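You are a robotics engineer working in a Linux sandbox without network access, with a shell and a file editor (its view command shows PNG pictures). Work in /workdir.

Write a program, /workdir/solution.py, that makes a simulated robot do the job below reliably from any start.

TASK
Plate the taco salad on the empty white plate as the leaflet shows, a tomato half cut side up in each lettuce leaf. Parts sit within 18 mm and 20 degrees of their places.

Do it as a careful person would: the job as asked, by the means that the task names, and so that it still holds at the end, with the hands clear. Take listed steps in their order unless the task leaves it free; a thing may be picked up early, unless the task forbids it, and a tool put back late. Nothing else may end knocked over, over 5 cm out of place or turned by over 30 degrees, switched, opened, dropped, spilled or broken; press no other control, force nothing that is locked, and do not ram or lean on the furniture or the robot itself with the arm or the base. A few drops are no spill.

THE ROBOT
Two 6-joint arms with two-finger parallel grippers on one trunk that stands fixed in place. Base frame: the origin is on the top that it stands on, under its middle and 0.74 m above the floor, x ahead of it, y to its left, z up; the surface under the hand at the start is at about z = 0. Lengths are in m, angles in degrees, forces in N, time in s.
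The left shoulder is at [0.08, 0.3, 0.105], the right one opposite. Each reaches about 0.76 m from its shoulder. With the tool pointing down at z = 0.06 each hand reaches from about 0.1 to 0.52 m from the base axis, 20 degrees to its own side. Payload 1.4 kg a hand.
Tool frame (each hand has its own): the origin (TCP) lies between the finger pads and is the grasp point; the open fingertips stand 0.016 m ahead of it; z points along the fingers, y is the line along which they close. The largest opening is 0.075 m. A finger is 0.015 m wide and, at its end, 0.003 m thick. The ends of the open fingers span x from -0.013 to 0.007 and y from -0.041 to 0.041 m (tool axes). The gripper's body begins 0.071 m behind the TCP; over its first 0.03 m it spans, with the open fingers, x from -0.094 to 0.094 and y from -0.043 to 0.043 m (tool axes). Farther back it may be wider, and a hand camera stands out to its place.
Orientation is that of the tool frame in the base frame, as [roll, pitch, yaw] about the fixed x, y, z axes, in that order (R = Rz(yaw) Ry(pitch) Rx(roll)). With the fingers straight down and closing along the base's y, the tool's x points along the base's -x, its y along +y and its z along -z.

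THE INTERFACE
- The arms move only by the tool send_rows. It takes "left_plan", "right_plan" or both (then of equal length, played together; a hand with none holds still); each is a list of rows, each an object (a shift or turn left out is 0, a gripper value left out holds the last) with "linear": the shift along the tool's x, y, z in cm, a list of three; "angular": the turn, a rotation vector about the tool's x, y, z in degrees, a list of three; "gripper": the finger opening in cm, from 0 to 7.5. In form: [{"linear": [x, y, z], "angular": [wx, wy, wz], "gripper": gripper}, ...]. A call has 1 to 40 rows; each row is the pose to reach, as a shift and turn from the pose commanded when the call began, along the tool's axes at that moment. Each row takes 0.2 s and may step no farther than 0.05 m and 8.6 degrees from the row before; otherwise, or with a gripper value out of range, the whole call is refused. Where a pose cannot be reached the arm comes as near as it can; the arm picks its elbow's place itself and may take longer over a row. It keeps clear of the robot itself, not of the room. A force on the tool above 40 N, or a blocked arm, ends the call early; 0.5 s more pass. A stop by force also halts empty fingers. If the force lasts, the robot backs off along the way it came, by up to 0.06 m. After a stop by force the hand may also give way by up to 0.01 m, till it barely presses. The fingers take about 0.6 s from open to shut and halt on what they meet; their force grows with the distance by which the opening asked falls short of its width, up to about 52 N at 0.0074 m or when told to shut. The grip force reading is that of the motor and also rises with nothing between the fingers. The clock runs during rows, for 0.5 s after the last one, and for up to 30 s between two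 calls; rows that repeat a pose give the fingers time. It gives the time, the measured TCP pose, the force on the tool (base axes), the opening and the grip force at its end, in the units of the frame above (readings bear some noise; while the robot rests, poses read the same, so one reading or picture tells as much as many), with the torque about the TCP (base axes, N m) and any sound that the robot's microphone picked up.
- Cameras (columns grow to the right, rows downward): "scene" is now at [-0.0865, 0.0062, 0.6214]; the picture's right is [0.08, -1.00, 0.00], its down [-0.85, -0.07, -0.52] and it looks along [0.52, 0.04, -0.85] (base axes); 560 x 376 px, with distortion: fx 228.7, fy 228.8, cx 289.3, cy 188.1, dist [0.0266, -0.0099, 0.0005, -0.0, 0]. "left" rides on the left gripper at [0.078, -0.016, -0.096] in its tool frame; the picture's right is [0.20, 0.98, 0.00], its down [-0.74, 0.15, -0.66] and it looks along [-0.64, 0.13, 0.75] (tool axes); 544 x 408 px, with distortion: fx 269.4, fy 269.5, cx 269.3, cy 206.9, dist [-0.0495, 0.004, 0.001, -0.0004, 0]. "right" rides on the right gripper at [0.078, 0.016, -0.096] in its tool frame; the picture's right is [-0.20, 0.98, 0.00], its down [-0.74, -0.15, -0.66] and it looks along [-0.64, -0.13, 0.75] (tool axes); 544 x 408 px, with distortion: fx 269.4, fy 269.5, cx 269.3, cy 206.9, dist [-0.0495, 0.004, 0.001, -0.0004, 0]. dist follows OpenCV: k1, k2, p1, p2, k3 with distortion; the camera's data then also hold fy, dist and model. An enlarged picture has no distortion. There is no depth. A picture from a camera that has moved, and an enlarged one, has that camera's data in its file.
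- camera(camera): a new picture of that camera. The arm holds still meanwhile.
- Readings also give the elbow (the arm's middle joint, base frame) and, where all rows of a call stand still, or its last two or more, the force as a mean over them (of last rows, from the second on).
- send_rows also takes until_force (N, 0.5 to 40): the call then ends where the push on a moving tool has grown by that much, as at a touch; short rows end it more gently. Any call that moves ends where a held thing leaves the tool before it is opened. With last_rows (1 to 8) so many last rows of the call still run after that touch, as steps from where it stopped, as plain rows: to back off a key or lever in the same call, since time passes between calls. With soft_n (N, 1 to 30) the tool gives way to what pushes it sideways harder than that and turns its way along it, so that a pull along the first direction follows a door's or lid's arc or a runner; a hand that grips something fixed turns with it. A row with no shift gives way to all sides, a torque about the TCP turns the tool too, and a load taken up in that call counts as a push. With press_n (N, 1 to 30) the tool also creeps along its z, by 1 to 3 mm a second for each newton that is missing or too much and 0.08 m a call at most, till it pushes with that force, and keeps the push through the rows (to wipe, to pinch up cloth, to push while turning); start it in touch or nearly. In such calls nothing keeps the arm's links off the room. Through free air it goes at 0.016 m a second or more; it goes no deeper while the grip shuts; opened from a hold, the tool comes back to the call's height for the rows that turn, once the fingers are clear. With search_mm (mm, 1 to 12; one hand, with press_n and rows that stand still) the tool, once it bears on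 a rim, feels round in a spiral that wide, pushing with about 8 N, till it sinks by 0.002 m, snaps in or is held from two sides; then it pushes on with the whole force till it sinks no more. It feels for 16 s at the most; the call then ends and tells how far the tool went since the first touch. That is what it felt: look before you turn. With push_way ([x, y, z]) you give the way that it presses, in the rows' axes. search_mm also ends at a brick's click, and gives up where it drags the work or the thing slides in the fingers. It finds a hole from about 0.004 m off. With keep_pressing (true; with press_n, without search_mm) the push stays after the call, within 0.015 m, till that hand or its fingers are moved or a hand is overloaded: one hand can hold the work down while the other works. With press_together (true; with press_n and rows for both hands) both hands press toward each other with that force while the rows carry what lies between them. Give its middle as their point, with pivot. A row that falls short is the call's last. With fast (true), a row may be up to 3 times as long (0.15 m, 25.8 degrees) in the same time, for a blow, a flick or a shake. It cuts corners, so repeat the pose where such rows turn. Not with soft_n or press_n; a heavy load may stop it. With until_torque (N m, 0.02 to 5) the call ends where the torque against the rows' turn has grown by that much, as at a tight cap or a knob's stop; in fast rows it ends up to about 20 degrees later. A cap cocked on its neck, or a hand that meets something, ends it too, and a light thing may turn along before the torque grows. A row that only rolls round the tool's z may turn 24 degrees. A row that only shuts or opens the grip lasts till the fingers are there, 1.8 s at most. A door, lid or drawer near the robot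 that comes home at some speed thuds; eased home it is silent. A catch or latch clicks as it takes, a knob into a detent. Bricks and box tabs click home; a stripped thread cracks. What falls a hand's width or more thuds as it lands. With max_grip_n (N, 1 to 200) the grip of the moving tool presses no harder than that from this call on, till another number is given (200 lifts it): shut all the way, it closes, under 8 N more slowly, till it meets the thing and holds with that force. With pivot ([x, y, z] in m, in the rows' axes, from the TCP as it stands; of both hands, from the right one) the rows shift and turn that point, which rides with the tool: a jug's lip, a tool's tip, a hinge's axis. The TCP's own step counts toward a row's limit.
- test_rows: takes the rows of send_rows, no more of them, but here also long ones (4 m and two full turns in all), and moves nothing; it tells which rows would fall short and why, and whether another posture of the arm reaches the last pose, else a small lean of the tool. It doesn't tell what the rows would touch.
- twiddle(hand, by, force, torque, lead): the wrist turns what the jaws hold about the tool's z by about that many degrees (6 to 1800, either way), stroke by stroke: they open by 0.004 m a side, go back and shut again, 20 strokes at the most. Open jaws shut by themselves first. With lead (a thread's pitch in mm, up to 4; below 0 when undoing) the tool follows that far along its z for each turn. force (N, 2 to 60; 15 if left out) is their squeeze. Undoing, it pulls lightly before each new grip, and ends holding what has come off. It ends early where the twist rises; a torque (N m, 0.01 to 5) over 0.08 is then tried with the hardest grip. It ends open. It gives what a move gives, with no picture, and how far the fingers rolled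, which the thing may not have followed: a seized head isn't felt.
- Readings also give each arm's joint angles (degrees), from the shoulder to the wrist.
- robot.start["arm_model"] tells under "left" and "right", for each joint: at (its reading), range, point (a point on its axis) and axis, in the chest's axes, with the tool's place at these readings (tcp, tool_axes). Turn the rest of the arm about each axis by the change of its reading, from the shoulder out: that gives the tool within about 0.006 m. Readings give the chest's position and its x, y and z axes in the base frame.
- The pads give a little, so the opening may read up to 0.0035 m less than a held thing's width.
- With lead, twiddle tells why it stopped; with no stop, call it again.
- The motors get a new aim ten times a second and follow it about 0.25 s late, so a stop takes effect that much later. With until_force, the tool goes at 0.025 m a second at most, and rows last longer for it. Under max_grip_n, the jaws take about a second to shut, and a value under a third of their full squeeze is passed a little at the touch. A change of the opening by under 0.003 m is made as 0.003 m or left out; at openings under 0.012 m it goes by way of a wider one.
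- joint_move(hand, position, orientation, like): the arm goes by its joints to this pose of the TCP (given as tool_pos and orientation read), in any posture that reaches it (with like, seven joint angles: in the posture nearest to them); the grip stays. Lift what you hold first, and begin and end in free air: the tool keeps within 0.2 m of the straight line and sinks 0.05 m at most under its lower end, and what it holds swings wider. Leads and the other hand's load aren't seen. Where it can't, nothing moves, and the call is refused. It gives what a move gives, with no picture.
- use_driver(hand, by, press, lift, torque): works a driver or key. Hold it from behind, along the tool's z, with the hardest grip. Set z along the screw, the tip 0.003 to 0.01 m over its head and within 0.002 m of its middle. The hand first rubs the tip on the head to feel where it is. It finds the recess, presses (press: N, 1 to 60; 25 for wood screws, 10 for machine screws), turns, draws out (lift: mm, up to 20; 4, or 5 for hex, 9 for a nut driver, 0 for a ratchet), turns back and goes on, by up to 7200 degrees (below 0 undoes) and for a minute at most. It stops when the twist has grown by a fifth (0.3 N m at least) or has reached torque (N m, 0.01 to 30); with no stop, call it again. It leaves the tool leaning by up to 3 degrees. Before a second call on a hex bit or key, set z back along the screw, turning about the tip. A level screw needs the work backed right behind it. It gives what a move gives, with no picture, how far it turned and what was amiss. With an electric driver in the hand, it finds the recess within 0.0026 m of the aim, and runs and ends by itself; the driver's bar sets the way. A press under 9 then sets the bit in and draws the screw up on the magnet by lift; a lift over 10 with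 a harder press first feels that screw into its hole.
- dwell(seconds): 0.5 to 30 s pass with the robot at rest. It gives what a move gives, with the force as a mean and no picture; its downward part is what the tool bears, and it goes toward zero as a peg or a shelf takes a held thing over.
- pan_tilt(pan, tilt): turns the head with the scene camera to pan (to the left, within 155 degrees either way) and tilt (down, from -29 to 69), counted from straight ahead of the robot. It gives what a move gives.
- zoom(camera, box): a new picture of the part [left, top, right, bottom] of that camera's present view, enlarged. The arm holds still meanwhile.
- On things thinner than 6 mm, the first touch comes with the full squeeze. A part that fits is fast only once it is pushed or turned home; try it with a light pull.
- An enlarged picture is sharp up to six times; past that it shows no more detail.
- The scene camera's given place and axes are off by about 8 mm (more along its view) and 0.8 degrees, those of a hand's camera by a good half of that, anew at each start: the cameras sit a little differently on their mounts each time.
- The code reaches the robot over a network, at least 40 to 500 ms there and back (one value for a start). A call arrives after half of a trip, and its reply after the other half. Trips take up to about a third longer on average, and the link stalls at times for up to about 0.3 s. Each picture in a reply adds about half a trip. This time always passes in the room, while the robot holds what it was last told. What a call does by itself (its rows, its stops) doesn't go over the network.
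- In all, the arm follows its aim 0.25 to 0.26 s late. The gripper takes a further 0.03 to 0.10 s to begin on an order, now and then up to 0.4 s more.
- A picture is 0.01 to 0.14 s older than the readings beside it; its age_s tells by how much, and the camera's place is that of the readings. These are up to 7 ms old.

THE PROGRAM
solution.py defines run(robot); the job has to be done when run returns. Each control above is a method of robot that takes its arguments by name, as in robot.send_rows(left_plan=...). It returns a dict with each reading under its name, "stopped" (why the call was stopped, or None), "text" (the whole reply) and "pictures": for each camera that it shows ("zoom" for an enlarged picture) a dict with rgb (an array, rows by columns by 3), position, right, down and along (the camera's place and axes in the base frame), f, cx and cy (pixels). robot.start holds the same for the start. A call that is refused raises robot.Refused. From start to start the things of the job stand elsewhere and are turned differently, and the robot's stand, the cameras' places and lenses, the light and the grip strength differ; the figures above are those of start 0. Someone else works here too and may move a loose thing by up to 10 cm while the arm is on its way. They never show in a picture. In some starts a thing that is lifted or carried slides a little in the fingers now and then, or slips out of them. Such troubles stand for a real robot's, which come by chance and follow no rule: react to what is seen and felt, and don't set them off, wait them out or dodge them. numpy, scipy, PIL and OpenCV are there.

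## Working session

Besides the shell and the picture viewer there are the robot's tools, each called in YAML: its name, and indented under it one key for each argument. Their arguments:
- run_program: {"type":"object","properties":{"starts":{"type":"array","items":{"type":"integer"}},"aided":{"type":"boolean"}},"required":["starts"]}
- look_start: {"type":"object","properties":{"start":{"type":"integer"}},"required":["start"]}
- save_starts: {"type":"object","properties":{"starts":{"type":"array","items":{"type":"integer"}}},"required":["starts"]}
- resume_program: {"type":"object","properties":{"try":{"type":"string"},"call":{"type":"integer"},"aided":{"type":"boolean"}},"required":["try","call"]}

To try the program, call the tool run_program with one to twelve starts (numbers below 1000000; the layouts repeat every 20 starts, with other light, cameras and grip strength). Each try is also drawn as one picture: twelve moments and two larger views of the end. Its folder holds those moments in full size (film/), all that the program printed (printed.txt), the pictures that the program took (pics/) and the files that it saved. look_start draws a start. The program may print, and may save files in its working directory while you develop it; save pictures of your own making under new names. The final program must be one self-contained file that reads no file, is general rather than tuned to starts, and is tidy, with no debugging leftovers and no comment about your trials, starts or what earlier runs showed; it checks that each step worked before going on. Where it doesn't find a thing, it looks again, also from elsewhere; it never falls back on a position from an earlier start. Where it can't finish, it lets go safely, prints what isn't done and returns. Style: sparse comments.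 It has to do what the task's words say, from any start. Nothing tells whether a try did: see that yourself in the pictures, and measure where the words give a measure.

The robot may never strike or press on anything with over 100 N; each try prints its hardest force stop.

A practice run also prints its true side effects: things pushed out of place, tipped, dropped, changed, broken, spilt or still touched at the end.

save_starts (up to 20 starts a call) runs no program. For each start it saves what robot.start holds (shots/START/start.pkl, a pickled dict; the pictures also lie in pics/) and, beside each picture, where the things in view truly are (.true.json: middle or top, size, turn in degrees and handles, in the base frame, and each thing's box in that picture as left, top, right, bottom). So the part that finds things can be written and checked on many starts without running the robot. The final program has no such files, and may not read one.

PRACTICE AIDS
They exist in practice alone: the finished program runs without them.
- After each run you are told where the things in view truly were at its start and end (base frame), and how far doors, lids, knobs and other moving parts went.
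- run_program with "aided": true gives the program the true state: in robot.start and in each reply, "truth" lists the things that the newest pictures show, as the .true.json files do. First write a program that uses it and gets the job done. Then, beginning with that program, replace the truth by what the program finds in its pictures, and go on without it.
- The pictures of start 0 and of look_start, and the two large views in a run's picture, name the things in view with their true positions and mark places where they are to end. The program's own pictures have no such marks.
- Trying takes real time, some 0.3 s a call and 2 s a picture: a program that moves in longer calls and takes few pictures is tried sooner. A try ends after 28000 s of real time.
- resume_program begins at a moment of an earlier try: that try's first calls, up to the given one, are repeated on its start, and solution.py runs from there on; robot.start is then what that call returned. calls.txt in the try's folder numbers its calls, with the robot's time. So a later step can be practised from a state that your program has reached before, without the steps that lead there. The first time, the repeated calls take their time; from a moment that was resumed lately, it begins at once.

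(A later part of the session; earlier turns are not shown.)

```bash
cd /workdir; cp dev/src_mc/e_table.py src/; diff -r src dev/src_107; ./build.sh final; wc -l solution.py; awk 'length>120' solution.py; grep -n '#D\|log(' solution.py
```

```text
diff -r src/d_calib.py dev/src_107/d_calib.py
124,129d123
< def seek_rim(view, plate, tcp):
<     """The edges of the plate's rim in the picture of a hand that may be centimetres from where it is read."""
<     return max((match_rim(view, plate + guess, tcp, (0.02, 0.02, 0.15), (45, 30, 20, 10, 5, 3))[0]
<                 for guess in (np.zeros(3), *ring(0.025, 0, count=6))), key=lambda edges: len(edges[0]))
< 
< 
144c138,140
<         data.append((plate, tips, rim, [seek_rim(view, plate, read[:3, 3]) for view, read in shots]))
---
>         edges = [match_rim(view, plate, read[:3, 3], (0.02, 0.02, 0.15), (45, 30, 20, 10, 5, 3))[0]
>                  for view, read in shots]
>         data.append((plate, tips, rim, edges))
diff -r src/f_plan.py dev/src_107/f_plan.py
23d22
< SPINS = wrap(np.arange(24) * 15 * DEG)
146c145
<     def set_down(self, arm, part, grasp, target, onward, keep=None):
---
>     def set_down(self, arm, part, grasp, target, free, keep=None):
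149d147
<         If the target is only a stop on the way, onward has a cost for each spin that the part may get there.
152c150,151
<         spins = SPINS if onward or kind not in PERIOD else np.arange(0, 359 * DEG, PERIOD[kind])
---
>         period = 15 * DEG if free or kind not in PERIOD else PERIOD[kind]
>         spins = wrap(np.arange(round(2 * np.pi / period)) * period)
155c154
<             twists, sizes = np.radians([0] if spins is SPINS else [0, -6, 6]), [*sizes, lean + 3, lean + 7]
---
>             twists, sizes = np.radians([0, -6, 6] if period > 1 else [0]), [*sizes, lean + 3, lean + 7]
158c157
<         if kind in ('leaf', 'lime') and not onward:
---
>         if kind in ('leaf', 'lime') and not free:
164c163
<         turning = np.add.outer(onward or 0 * spins, 2.0 * (twists != 0))
---
>         turning = np.add.outer((kind in ('bowl', 'lime')) * np.sqrt(np.abs(spins)), 2.0 * (twists != 0))
172c171
<     def transfer(self, arm, part, target, onward=(), keep=None):
---
>     def transfer(self, arm, part, target, free=False, keep=None):
186c185
<                 cost = picks[style].min() + self.set_down(arm, part, grasp, target, onward)[0]
---
>                 cost = picks[style].min() + self.set_down(arm, part, grasp, target, free)[0]
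204,213d202
< 
<     def onward(self, part, spot, target):
<         """The cost of going on from this spot to the target, for each spin that the part may have there."""
<         now, costs = part.T, []
<         for spin in SPINS if part.kind in ('bowl', 'lime') else SPINS[:1]:
<             part.T = spot @ pose(rot_z(spin))
<             costs.append(min(self.transfer(arm, part, target)[0] for arm in self.arms))
<         part.T = now
<         costs = np.minimum(costs, 45 + 3 * np.abs(SPINS))
<         return (costs + np.maximum(np.roll(costs, 1), np.roll(costs, -1))) / 2
diff -r src/g_main.py dev/src_107/g_main.py
144c144
<         """The next move: the place, the part, the arm, and the stop on the way if it can't go straight there."""
---
>         """The next move: the place, the part, the arm, and the spot to stop at if it can't go straight there."""
167,169c167,168
<                 onward = self.planner.onward(part, spot, target)
<                 stop, rest = (spot, tuple(onward - onward.min())), 5 + onward.min() + 8 * gap(part.T, target)
<                 options += [(transfer(arm, part, *stop)[0] + rest, place, part, arm, stop) for arm in self.arms]
---
>                 options += [(transfer(arm, part, spot, True)[0] + 6 + 8 * gap(part.T, target), place, part, arm, spot)
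>                             for arm in self.arms]
214c213
<     def plan_pick(self, arm, part, target, onward):
---
>     def plan_pick(self, arm, part, target, free):
216c215
<         tool = self.in_reach(self.planner.transfer, arm, part, target, onward)
---
>         tool = self.in_reach(self.planner.transfer, arm, part, target, free)
219c218
<             planned, tool = tool, self.in_reach(self.planner.transfer, arm, part, target, onward, tool)
---
>             planned, tool = tool, self.in_reach(self.planner.transfer, arm, part, target, free, tool)
305c304
<     def put(self, arm, part, target, onward):
---
>     def put(self, arm, part, target, free):
308c307
<             planned, tool = tool, self.in_reach(self.planner.set_down, arm, part, grasp, target, onward, tool)
---
>             planned, tool = tool, self.in_reach(self.planner.set_down, arm, part, grasp, target, free, tool)
320c319
<             if not found and not onward:
---
>             if not found and not free:
323c322
<         self.lower(arm, part, shifted(tool, (0.0035 if part.kind == 'tomato' and not onward else 0.001) * UP))
---
>         self.lower(arm, part, shifted(tool, (0.0035 if part.kind == 'tomato' and not free else 0.001) * UP))
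358,362c357,361
<     def bring(self, place, part, arm, stop):
<         """Moves the part to its place, or to this stop on the way."""
<         table = self.table
<         target, onward = stop or (self.target(place), ())
<         tool, opening = self.plan_pick(arm, part, target, onward)
---
>     def bring(self, place, part, arm, spot):
>         """Moves the part to its place, or to this spot on the way."""
>         table, free = self.table, spot is not None
>         target = spot if free else self.target(place)
>         tool, opening = self.plan_pick(arm, part, target, free)
366c365
<         self.tries[place] += 0 if stop else 0.6
---
>         self.tries[place] += 0 if free else 0.6
377c376
<             self.put(arm, part, target, onward)
---
>             self.put(arm, part, target, free)
406,407c405,406
<             place, part, arm, stop = choice
<             self.tries[place] += 0.2 if stop else 0.4
---
>             place, part, arm, spot = choice
>             self.tries[place] += 0.4 if spot is None else 0.2
410c409
<                 part.stops += bool(stop)
---
>                 part.stops += spot is not None
1863 solution.py
649:        red, green, blue = cv2.split(np.log(blurred(view.rgb, 0.0004 * self.scale) + 4))
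814:    blue = np.log(cv2.GaussianBlur(view.rgb[..., 2].astype(np.float32), (0, 0), 0.8) + 5)
```

```bash
cd /workdir; sed -n 1,560p solution.py
```

```text
"""Plates the taco salad as the leaflet shows."""
import contextlib
import copy

import cv2
import numpy as np
from scipy.optimize import least_squares
from scipy.spatial.transform import Rotation

DEG = np.pi / 180
UP = np.array([0.0, 0.0, 1.0])
DOWN = np.diag([-1.0, 1.0, -1.0])


# ---------------------------------------------------------------- geometry

def rot(vector):
    vector = np.asarray(vector, float)
    if vector.ndim == 1:
        return cv2.Rodrigues(vector)[0]
    return Rotation.from_rotvec(vector).as_matrix()


def rotvec(matrix):
    return Rotation.from_matrix(matrix).as_rotvec()


def rot_z(angle):
    return rot(np.multiply.outer(angle, UP))


def pose(R=None, p=(0.0, 0.0, 0.0)):
    R, p = np.eye(3) if R is None else R, np.asarray(p, float)
    T = np.zeros(np.broadcast_shapes(R.shape[:-2], p.shape[:-1]) + (4, 4))
    T[..., :3, :3], T[..., :3, 3], T[..., 3, 3] = R, p, 1.0
    return T


def inv(T):
    return np.linalg.inv(T)


def apply(T, points):
    moved = points @ T[..., :3, :3].swapaxes(-1, -2)
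    return moved + (T[:3, 3] if T.ndim == 2 else T[..., None, :3, 3])


def shifted(T, by):
    return pose(p=by) @ T


def nudged(T, x):
    """T shifted by x[:3] and turned about its own origin by x[3:6], both in base axes."""
    return pose(rot(x[..., 3:6]) @ T[:3, :3], T[:3, 3] + x[..., :3])


def wrap(angle, period=2 * np.pi):
    return (angle + period / 2) % period - period / 2


def heading(angle):
    return np.stack([np.cos(angle), np.sin(angle), np.zeros_like(angle)], -1)


def swing(axis):
    """The shortest turn that takes the vertical to this axis."""
    across = np.cross(UP, axis)
    size = np.linalg.norm(across, axis=-1, keepdims=True)
    return across / np.maximum(size, 1e-9) * np.arctan2(size, axis[..., 2:])


def tilt_of(T):
    return np.arccos(np.clip(T[..., 2, 2], -1, 1))


def yaw_of(T):
    R = rot(-swing(T[:3, 2])) @ T[:3, :3]
    return np.arctan2(R[1, 0], R[0, 0])


def levelled(T):
    return pose(rot_z(yaw_of(T)), T[:3, 3])


def turn_from(T, poses):
    return 0.0 if T is None else np.linalg.norm(rotvec(poses[..., :3, :3] @ T[:3, :3].T), axis=-1)


def gap(a, b):
    """The distance between two poses, seen from above."""
    return np.linalg.norm(a[:2, 3] - b[:2, 3])


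def ring(a, z, b=None, count=48):
    t = np.linspace(0, 2 * np.pi, count, endpoint=False)
    return np.stack([a * np.cos(t), (a if b is None else b) * np.sin(t), np.full(count, z)], 1)


class View:
    """A picture with its camera's lens and pose."""

    def __init__(self, picture, white=None):
        self.rgb, self.white = picture['rgb'], white
        self.size = np.array(self.rgb.shape[1::-1])
        self.focal = np.array([picture['f'], picture.get('fy', picture['f'])])
        self.centre = np.array([picture['cx'], picture['cy']])
        self.dist = np.array(picture.get('dist', np.zeros(5)), float)
        axes = np.array([picture['right'], picture['down'], picture['along']]).T
        self.given = self.T = pose(rot(rotvec(axes)), picture['position'])
        self.blocked, self.height_doubt = np.zeros(self.rgb.shape[:2], bool), 0.0

    def flat(self, points, T=None):
        """Base-frame points on the camera's image plane at unit depth."""
        T = self.T if T is None else T
        local = (points - T[:3, 3]) @ T[:3, :3]
        return local[..., :2] / np.maximum(local[..., 2:], 0.01)

    def project(self, points, T=None):
        xy = self.flat(points, T)
        x, y = xy[..., 0], xy[..., 1]
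        r2 = np.minimum(x * x + y * y, 2.5)
        k1, k2, p1, p2, k3 = self.dist
        radial = 1 + r2 * (k1 + r2 * (k2 + r2 * k3))
        bent = np.stack([x * radial + 2 * p1 * x * y + p2 * (r2 + 2 * x * x),
                         y * radial + 2 * p2 * x * y + p1 * (r2 + 2 * y * y)], -1)
        return bent * self.focal + self.centre

    def unbend(self, pixels):
        xy = (np.asarray(pixels, float).reshape(-1, 1, 2) - self.centre) / self.focal
        return cv2.undistortPoints(xy, np.eye(3), self.dist)[:, 0]

    def rays(self, pixels):
        xy = self.unbend(pixels)
        return np.c_[xy, np.ones(len(xy))] @ self.T[:3, :3].T

    def on_level(self, pixels, z):
        rays = self.rays(pixels)
        return self.T[:3, 3] + rays * (z - self.T[2, 3]) / np.minimum(rays[:, 2:], -0.02)

    def lift(self, points, rise):
        """The shift that raises these points by so much along their lines of sight."""
        sight = self.T[:3, 3] - points
        return sight * rise / sight[..., 2:]

    def box(self, points):
        pixels = self.project(points)
        low = np.clip(pixels.min(0), 0, self.size - 40)
        return [int(edge) for edge in (*low, *np.clip(pixels.max(0), low + 40, self.size))]

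    def cover(self, points):
        """The pixels that the convex hull of these points covers."""
        mask = np.zeros(self.rgb.shape[:2], np.uint8)
        pixels = np.clip(self.project(points), -8000, 8000).round().astype(np.int32)
        return cv2.fillConvexPoly(mask, cv2.convexHull(pixels), 1).astype(bool)


# -------------------------------------------------------------- kinematics

class Chain:
    """Forward and closed-form inverse kinematics of one arm."""

    USED = [0, 1, 3, 4, 5, 6]
    SQUARE = np.array([0, 0, 90, 90, 90, 0]) * DEG

    def __init__(self, start, side):
        model = start['arm_model'][side]
        chest = pose(np.array(start['chest axes']).T, start['chest position'])
        self.at = np.radians(model['at'])[self.USED]
        self.limits = np.radians(model['range'])[self.USED]
        self.points = apply(chest, np.array(model['point'])[self.USED])
        axes = np.array(model['axis'])[self.USED] @ chest[:3, :3].T
        self.axes = axes / np.linalg.norm(axes, axis=1, keepdims=True)
        self.tool = chest @ pose(rot(rotvec(np.array(model['tool_axes']).T)), model['tcp'])

        links = self.links(self.SQUARE)
        points = np.array([apply(T, p) for T, p in zip(links, self.points)])
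        axes = np.array([T[:3, :3] @ a for T, a in zip(links, self.axes)])
        self.signs = np.sign(axes.sum(1))
        self.base = points[0] * [1, 1, 0]
        wrist = np.array([points[5, 0], points[5, 1], points[4, 2]])
        self.wrist = apply(inv(links[-1] @ self.tool), wrist)
        plane = [complex(p[0] - self.base[0], p[2]) for p in (*points[1:4], wrist)]
        self.shoulder, (self.upper, self.fore, self.last) = plane[0], np.diff(plane)

    def links(self, q):
        T, result = np.eye(4), []
        for R, p in zip(rot(self.axes * (q - self.at)[:, None]), self.points):
            T = T @ pose(R, p - R @ p)
            result.append(T)
        return result

    def forward(self, q):
        return self.links(q)[-1] @ self.tool

    def azimuth(self, T):
        w = T[..., :3, :3] @ self.wrist + T[..., :3, 3] - self.base
        return np.arctan2(w[..., 1], w[..., 0])

    def inverse(self, T):
        w = T[..., :3, :3] @ self.wrist + T[..., :3, 3] - self.base
        azimuth = np.arctan2(w[..., 1], w[..., 0])
        R = rot_z(-azimuth) @ T[..., :3, :3] @ DOWN
        pitch = np.arctan2(R[..., 0, 2], R[..., 2, 2])
        sway = -np.arcsin(np.clip(R[..., 1, 2], -1, 1))
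        roll = np.arctan2(R[..., 1, 0], R[..., 1, 1])
        span = np.hypot(w[..., 0], w[..., 1]) + 1j * w[..., 2] - self.last * np.exp(-1j * pitch) - self.shoulder
        a, b = abs(self.upper), abs(self.fore)
        bend = np.arccos(np.clip((abs(span) ** 2 - a * a - b * b) / (2 * a * b), -1, 1))
        lift = np.angle(self.upper * (a + b * np.exp(-1j * bend)) / span)
        elbow = bend - np.angle(self.upper / self.fore)
        turns = np.stack([azimuth, lift, elbow, pitch - lift - elbow, sway, roll], -1)
        return self.SQUARE + self.signs * turns

    def margin(self, q):
        return np.minimum(q - self.limits[:, 0], self.limits[:, 1] - q).min(-1)


# -------------------------------------------------------------------- arms

TOUCH = 0.45


class Trouble(Exception):
    pass


class OutOfReach(Trouble):
    pass


def finger_points(opening, side):
    """The corners of a finger's sections, from its tip to its root."""
    z = np.r_[0.016, 0.006, np.arange(-0.004, -0.045, -0.005), -0.052, -0.06]
    back = np.interp(z, (-0.06, -0.036, -0.004, 0.016), (-0.052, -0.039, -0.02, -0.008))
    front = np.interp(z, (-0.06, -0.047, -0.004, 0.016), (0.014, 0.011, 0.007, 0.006))
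    thick = np.interp(z, (-0.06, -0.016, 0.016), (0.023, 0.007, 0.003))
    corners = (back, 0 * z), (back, thick), ((back + front) / 2, thick), (front, thick), (front, 0 * z)
    return np.vstack([np.c_[x, side * (opening / 2 + out), z] for x, out in corners])


RAIL = np.array([[x, y, -0.071] for x in np.linspace(-0.09, 0.016, 5) for y in (-0.06, 0, 0.06)])
BODY = np.vstack([RAIL] + [[[x, y, z] for y in (-0.032, 0, 0.032)]
                           for x, z in ((0.066, -0.08), (0.1, -0.1), (-0.125, -0.15), (-0.16, -0.15))])


def rows_for(poses, shift, turn):
    """How many rows of this length each step between these poses takes."""
    steps = inv(poses[:-1]) @ poses[1:]
    return np.maximum(np.linalg.norm(steps[:, :3, 3], axis=1) / shift, turn_from(np.eye(4), steps) / turn)


def apart(T, poses):
    """How far a hand's parts move, roughly, between T and each of these poses."""
    return np.maximum(np.linalg.norm((poses - T)[:, :3, 3], axis=1), 0.2 * turn_from(T, poses))


class Head:
    """The scene camera."""

    def __init__(self, robot):
        self.robot, self.seat, self.white, self.view = robot, np.eye(4), None, None

    def look(self):
        self.view = View(self.robot.camera(camera='scene')['pictures']['scene'], self.white)
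        self.view.T = self.view.given @ self.seat
        return self.view

    def zoom(self, points):
        view = View(self.robot.zoom(camera='scene', box=self.view.box(points))['pictures']['zoom'], self.white)
        view.T = self.view.given @ self.seat @ inv(self.view.given) @ view.given
        return view


class Arm:
    """One arm. Poses given to it and read from it are true ones, by its calibration."""

    def __init__(self, robot, side):
        self.robot, self.side = robot, side
        self.chain = Chain(robot.start, side)
        self.outward = np.sign(self.chain.base[1])
        self.offsets, self.errors = np.zeros(6), []
        self.take(robot.start)
        self.aim = self.read
        self.lens = View(robot.start['pictures'][side])
        self.mount = self.lens.T = inv(self.read) @ self.lens.given
        self.seat, self.white = np.eye(4), None
        self.reserve = 4 * DEG
        self.parked, self.trail = False, [self.aim]

    def take(self, reply):
        R = Rotation.from_euler('xyz', reply[self.side + '_orientation'], degrees=True).as_matrix()
        self.read = pose(R, reply[self.side + '_tool_pos'])
        self.width, self.squeeze = reply[self.side + '_gripper_width'], reply[self.side + '_grasp_force']

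    def true_pose(self, read, offsets):
        q = self.chain.inverse(read)
        return self.chain.forward(q + offsets) @ inv(self.chain.forward(q)) @ read

    def error_at(self, T):
        """What the calibration is off by here, going by the errors seen nearby."""
        return sum((np.multiply.outer(np.exp(-((T[..., :2, 3] - spot) ** 2).sum(-1) / 0.2 ** 2), error)
                    for spot, error in self.errors), np.zeros(3))

    def correct(self, error):
        """Notes that the hand is this far from where it was reckoned."""
        self.errors.append((self.true_pose(self.read, self.offsets)[:2, 3], error))

    def reckon(self, read):
        T = self.true_pose(read, self.offsets)
        return shifted(T, self.error_at(T))

    @property
    def tool(self):
        return self.reckon(self.read)

    def settle(self):
        """Waits till the arm has stopped swaying."""
        for _ in range(5):
            before = self.read
            self.take(self.robot.dwell(seconds=0.5))
            if np.linalg.norm((self.read - before)[:3, 3]) < 0.0015:
                return

    def look(self, points=None):
        """A view from the hand, enlarged on these points if any are given."""
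        self.settle()
        if points is None:
            picture = self.robot.camera(camera=self.side)['pictures'][self.side]
        else:
            box = self.lens.box(apply(inv(self.tool @ self.seat), points))
            picture = self.robot.zoom(camera=self.side, box=box)['pictures']['zoom']
        view = View(picture, self.white)
        view.T, view.height_doubt = self.tool @ self.seat @ inv(self.read) @ view.given, 0.005
        if self.white is not None:
            own = view.cover(apply(self.tool, RAIL))
            for side in (-1, 1):
                own |= view.cover(apply(self.tool, finger_points(self.width, side)))
            dark = (blurred(view.rgb, 0.8) / self.white).max(2) < 0.3
            view.blocked = grown(grown(own, view.focal[0] / 40) & dark, view.focal[0] / 130)
        return view

    def slack(self, T):
        """How far the wrist and the elbow, and how far all joints, stay from their limits. A straight arm sways."""
        q = self.chain.inverse(shifted(T, -self.error_at(T)))
        stretch = np.minimum(self.chain.limits[3, 1] - np.maximum(q[..., 3], q[..., 3] - self.offsets[3] - DEG),
                             (q[..., 2] - 20 * DEG) / 3) - self.reserve
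        rest = np.minimum(self.chain.margin(q), self.chain.margin(q - self.offsets)) - 3 * DEG
        return stretch, np.minimum(stretch, rest)

    def leaned(self, T):
        """The poses T, leaned outward just as far as the wrist needs to reach them."""
        result = T.reshape(-1, 4, 4).copy()
        for _ in range(110):
            short = self.slack(result)[0] < 0
            if not short.any():
                break
            axis = heading(self.chain.azimuth(result[short]) - np.pi / 2)
            result[short, :3, :3] = rot(axis * DEG / 2) @ result[short, :3, :3]
        return result.reshape(T.shape)

    def between(self, A, B):
        """Close-set poses from A to B, along a line that keeps off the arm's foot."""
        t = np.linspace(0, 1, 60)
        ends = []
        for T in (A, B):
            x, y, z = T[:3, 3] - self.chain.base
            local = pose(rot_z(-np.arctan2(y, x)) @ T[:3, :3] @ DOWN)
            ends.append(np.r_[np.arctan2(y, x), np.hypot(x, y), z, yaw_of(local), swing(local[:3, 2])])
        (a0, r0), (a1, r1) = ends[0][:2], ends[1][:2]
        mix = ends[0] + np.outer(t, ends[1] - ends[0])
        sweep = np.clip(abs(a1 - a0), 1e-4, 3.0)
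        radius = r0 * r1 * np.sin(sweep) / (r0 * np.sin(t * sweep) + r1 * np.sin((1 - t) * sweep))
        radius = np.maximum(radius, min(r0, r1, 0.26))
        R = rot_z(mix[:, 0]) @ rot(mix[:, 4:]) @ rot_z(mix[:, 3]) @ DOWN
        return pose(R, self.chain.base + heading(mix[:, 0]) * radius[:, None] + np.outer(mix[:, 2], UP))

    def rows(self, poses):
        steps = inv(self.aim) @ np.array(poses)
        turns = rotvec(steps[:, :3, :3])
        for before, turn in zip(turns, turns[1:]):
            if np.linalg.norm(turn - before) > np.pi:
                turn *= 1 - 2 * np.pi / np.linalg.norm(turn)
        return [{'linear': (T[:3, 3] * 100).tolist(), 'angular': np.degrees(turn).tolist()}
                for T, turn in zip(steps, turns)]

    def send(self, poses, grip=None, **options):
        """Plays these poses, given as the motors read them. Tells whether all were played."""
        for first in range(0, len(poses), 40):
            batch = np.array(poses[first:first + 40])
            rows = self.rows(batch)
            if grip is not None:
                rows = [dict(row, gripper=float(np.clip(grip * 100, 0, 7.5))) for row in rows]
            reply = self.robot.send_rows(**{self.side + '_plan': rows}, **options)
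            self.take(reply)
            if reply['stopped'] or 'out of reach' in reply['text']:
                self.aim = self.read
                self.trail.extend(batch[:apart(self.aim, batch).argmin()])
                return False
            self.aim = batch[-1]
            self.trail.extend(batch)
        return True

    def trace(self, goals):
        """Close-set poses through these goals, and the joints' readings at them."""
        starts = (self.reckon(self.aim), *goals)
        path = self.leaned(np.concatenate([self.between(A, B) for A, B in zip(starts, goals)]))
        error = self.error_at(shifted(path, -self.error_at(path)))
        return path, self.chain.inverse(shifted(path, -error)) - self.offsets

    def reaches(self, *goals, play=0.0):
        """Whether the arm gets through these poses without meeting the robot, with this play round the last."""
        q = self.trace(goals)[1]
        poses = [self.chain.forward(row) for row in q[np.linspace(0, len(q) - 1, 36).astype(int)]]
        rows = self.rows([*poses, *shifted(poses[-1], ring(play, -play / 2, count=4))])
        return 'fall short' not in self.robot.test_rows(**{self.side + '_plan': rows})['text']

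    def move(self, *goals, speed=0.2, grip=None):
        """Goes through these poses with a soft start and stop. Tells whether it got there."""
        path, q = self.trace(goals)
        elbow = np.abs(np.diff(q[:, 2])) / np.sin(q[1:, 2].clip(0.3, np.pi / 2)) / (0.8 * speed)
        along = np.r_[0, np.cumsum(np.maximum(rows_for(path, 0.2 * speed, 7.5 * DEG), elbow) + 1e-9)]
        self.parked = False
        for count in range(int(along[-1]) + 3, 2 * int(along[-1]) + 20):
            pace = np.minimum(1, np.minimum(0.4 * (np.arange(count) + 1), 0.25 * (count - np.arange(count))))
            marks = np.cumsum(pace) / pace.sum() * along[-1]
            joints = np.stack([np.interp(marks, along, joint) for joint in q.T], 1)
            poses = np.array([self.aim] + [self.chain.forward(row) for row in joints])
            if rows_for(poses, 0.049, 8.4 * DEG).max() < 1:
                break
        return self.send(poses[1:], grip)

    def retrace(self):
        """Goes back by the way it came from its parking place, leaving out the loops."""
        trail, poses = np.array(self.trail), [self.aim]
        while len(trail):
            distances = apart(poses[-1], trail)
            first = np.argmax(distances <= max(distances.min(), 0.02))
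            poses.append(trail[first])
            trail = trail[:first]
        self.move(*map(self.reckon, poses[1:]), speed=0.12, grip=0.075)

    def sidestep(self):
        steps = [shifted(self.tool, 0.07 * heading(self.outward * angle * DEG) + 0.01 * UP)
                 for angle in (0, 45, -45, 90, -90)]
        self.move(next(filter(self.reaches, steps), steps[0]), speed=0.08)

    def approach(self, goal, back):
        """Comes slowly onto the goal, taking out the error that shows shortly before it. It presses on nothing."""
        near = shifted(goal, back)
        if not self.move(near, speed=0.1):
            return False
        self.settle()
        miss = self.tool[:3, 3] - near[:3, 3]
        if turn_from(near, self.tool) > 8 * DEG:
            self.reserve += 2 * DEG
            return False
        if np.linalg.norm(miss) > 0.018 or not self.move(shifted(goal, -miss), speed=0.04):
            return False
        rest = self.tool[:3, 3] - goal[:3, 3]
        if np.hypot(*rest[:2]) > 0.007 or rest[2] > 0.012:
            self.move(shifted(self.tool, 0.001 * UP - miss), speed=0.04)
            return False
        if np.abs(rest).max() > 0.0025:
            self.move(shifted(goal, -miss - np.clip(rest, -0.004, 0.004)), speed=0.04)
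        high = self.tool[2, 3] - goal[2, 3]
        if high > 0.0035:
            self.move(shifted(goal, [-miss[0], -miss[1], high + 0.001]), speed=0.04)
        return True

    def grip(self, opening, **options):
        self.send([self.aim], opening, **options)

    def pinch(self, width):
        """Closes on soft food by the gripper's least step, begun just off it: a step from a touch would crush it."""
        clear = width + 0.0012
        for steps in (2, 1, 1, 1, 1, 1):
            self.grip(clear + 0.003 * steps)
            for _ in range(steps + 1):
                if self.squeeze < TOUCH:
                    self.grip(self.width - 0.0024)
            if self.squeeze > 1.25:
                return
            clear = self.width + 0.001 + 0.0006 * self.squeeze

    def release(self):
        self.grip(np.clip(self.width + 0.009, 0.016, 0.075))
        self.send([self.aim], max_grip_n=200)

    def folded(self, azimuth, radius=0.17):
        """A pose over the table with the hand turned sideways, so that it stands out least."""
        return pose(rot_z(azimuth - self.outward * np.pi / 2) @ DOWN,
                    self.chain.base + radius * heading(azimuth) + 0.15 * UP)


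# ------------------------------------------------------------------ shapes

def lime_skin(along, arc):
    x, turn = (v.ravel() for v in np.meshgrid(along, arc))
    radius = 0.0245 * np.sqrt(1 - (x / 0.029) ** 2)
    normals = np.stack([x * 0.64, radius * np.cos(turn), radius * np.sin(turn)], 1)
    return np.stack([x, normals[:, 1] - 0.012, normals[:, 2] - 0.012], 1), normals / 0.024


def lime_flesh():
    side = np.array([[x, -0.012, z] for x in np.linspace(-0.016, 0.016, 5) for z in (-0.009, -0.002, 0.004)])
    ends = np.array([[x, y, z] for x in (-0.021, 0.021) for y, z in ((-0.009, -0.009), (-0.009, 0), (0, -0.009))])
    normals = [[0, -1, 0]] * len(side) + [[0, 0, -1]] * len(side) + (np.sign(ends) * [1, 0, 0]).tolist()
    return np.vstack([side, side[:, [0, 2, 1]], ends]), np.array(normals)


def patch(z, *radii):
    points = np.vstack([ring(radius, z, count=12) for radius in radii])
    return points, np.tile(UP, (len(points), 1))


def tomato_red():
    face, up = patch(0.008, 0.0135)
    skin = np.vstack([ring(np.cos(t), -np.sin(t), count=8) for t in (0.3, 0.7, 1.1)])
    return np.vstack([face, 0.008 * UP + 0.0135 * skin]), np.vstack([up, skin])


RIM = ring(0.0548 + 0.0042 * np.cos(np.arange(80) * np.pi / 5), 0.0265, count=80)
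POT = np.vstack([ring(0.0225, 0.015, count=24), ring(0.0215, -0.015, count=24)])
POT_LIPS = ring(0.0221, 0.015, count=32), ring(0.0194, 0.0148, count=32)
SHAPES = {
    'bowl': np.vstack([RIM, ring(0.047, 0.0), ring(0.032, -0.027)]),
    'leaf': np.vstack([ring(0.0424, 0.0103, 0.0231, 40), ring(0.037, -0.002, 0.0205, 24),
                       ring(0.022, -0.0105, 0.012, 12)]),
    'tomato': np.vstack([ring(0.0153, 0.008, count=32),
                         *(ring(0.0146 * np.cos(t), 0.008 - 0.0164 * np.sin(t), count=20)
                           for t in (0.3, 0.6, 0.9, 1.2, 1.5))]),
    'sour cream': POT,
    'salsa': POT,
    'lime': np.vstack([lime_skin(np.linspace(-0.021, 0.021, 11), np.linspace(0, np.pi / 2, 8))[0],
                       [[-0.021, -0.012, -0.012], [0.021, -0.012, -0.012]]]),
}
OUTLINES = {'leaf': 'leafy', 'lime': 'leafy', 'tomato': 'ripe'}
BLEED = 0.00035
LIPS = {'salsa': ('dark', 'ripe'), 'sour cream': ('blue', 'blue')}
MARKS = {
    'leaf': [('leafy', patch(0.002, 0.006, 0.015))],
    'lime': [('skin', lime_skin(np.linspace(-0.017, 0.017, 5), np.linspace(0.2, 1.37, 5))), ('flesh', lime_flesh())],
    'tomato': [('core', patch(0.008, 0.0015)), ('red', tomato_red())],
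    'salsa': [('black', patch(0.015, 0.0212)), ('ripe', patch(0.012, 0.006, 0.014))],
    'sour cream': [('blue', patch(0.015, 0.0212)), ('white', patch(0.012, 0.006, 0.014))],
}
LIMITS = {'bowl': 0.48, 'leaf': 0.28, 'lime': 0.2, 'tomato': 0.4, 'salsa': 0.36, 'sour cream': 0.28}


# ------------------------------------------------------------------ vision

WAYS = ring(1, 0, count=28)[:, :2].astype(np.float32)
RANDOM = np.random.default_rng(0)


def grown(mask, by):
    size = 2 * max(int(round(by)), 0) + 1
    return cv2.dilate(mask.astype(np.uint8), cv2.getStructuringElement(cv2.MORPH_ELLIPSE, (size, size))) > 0
```

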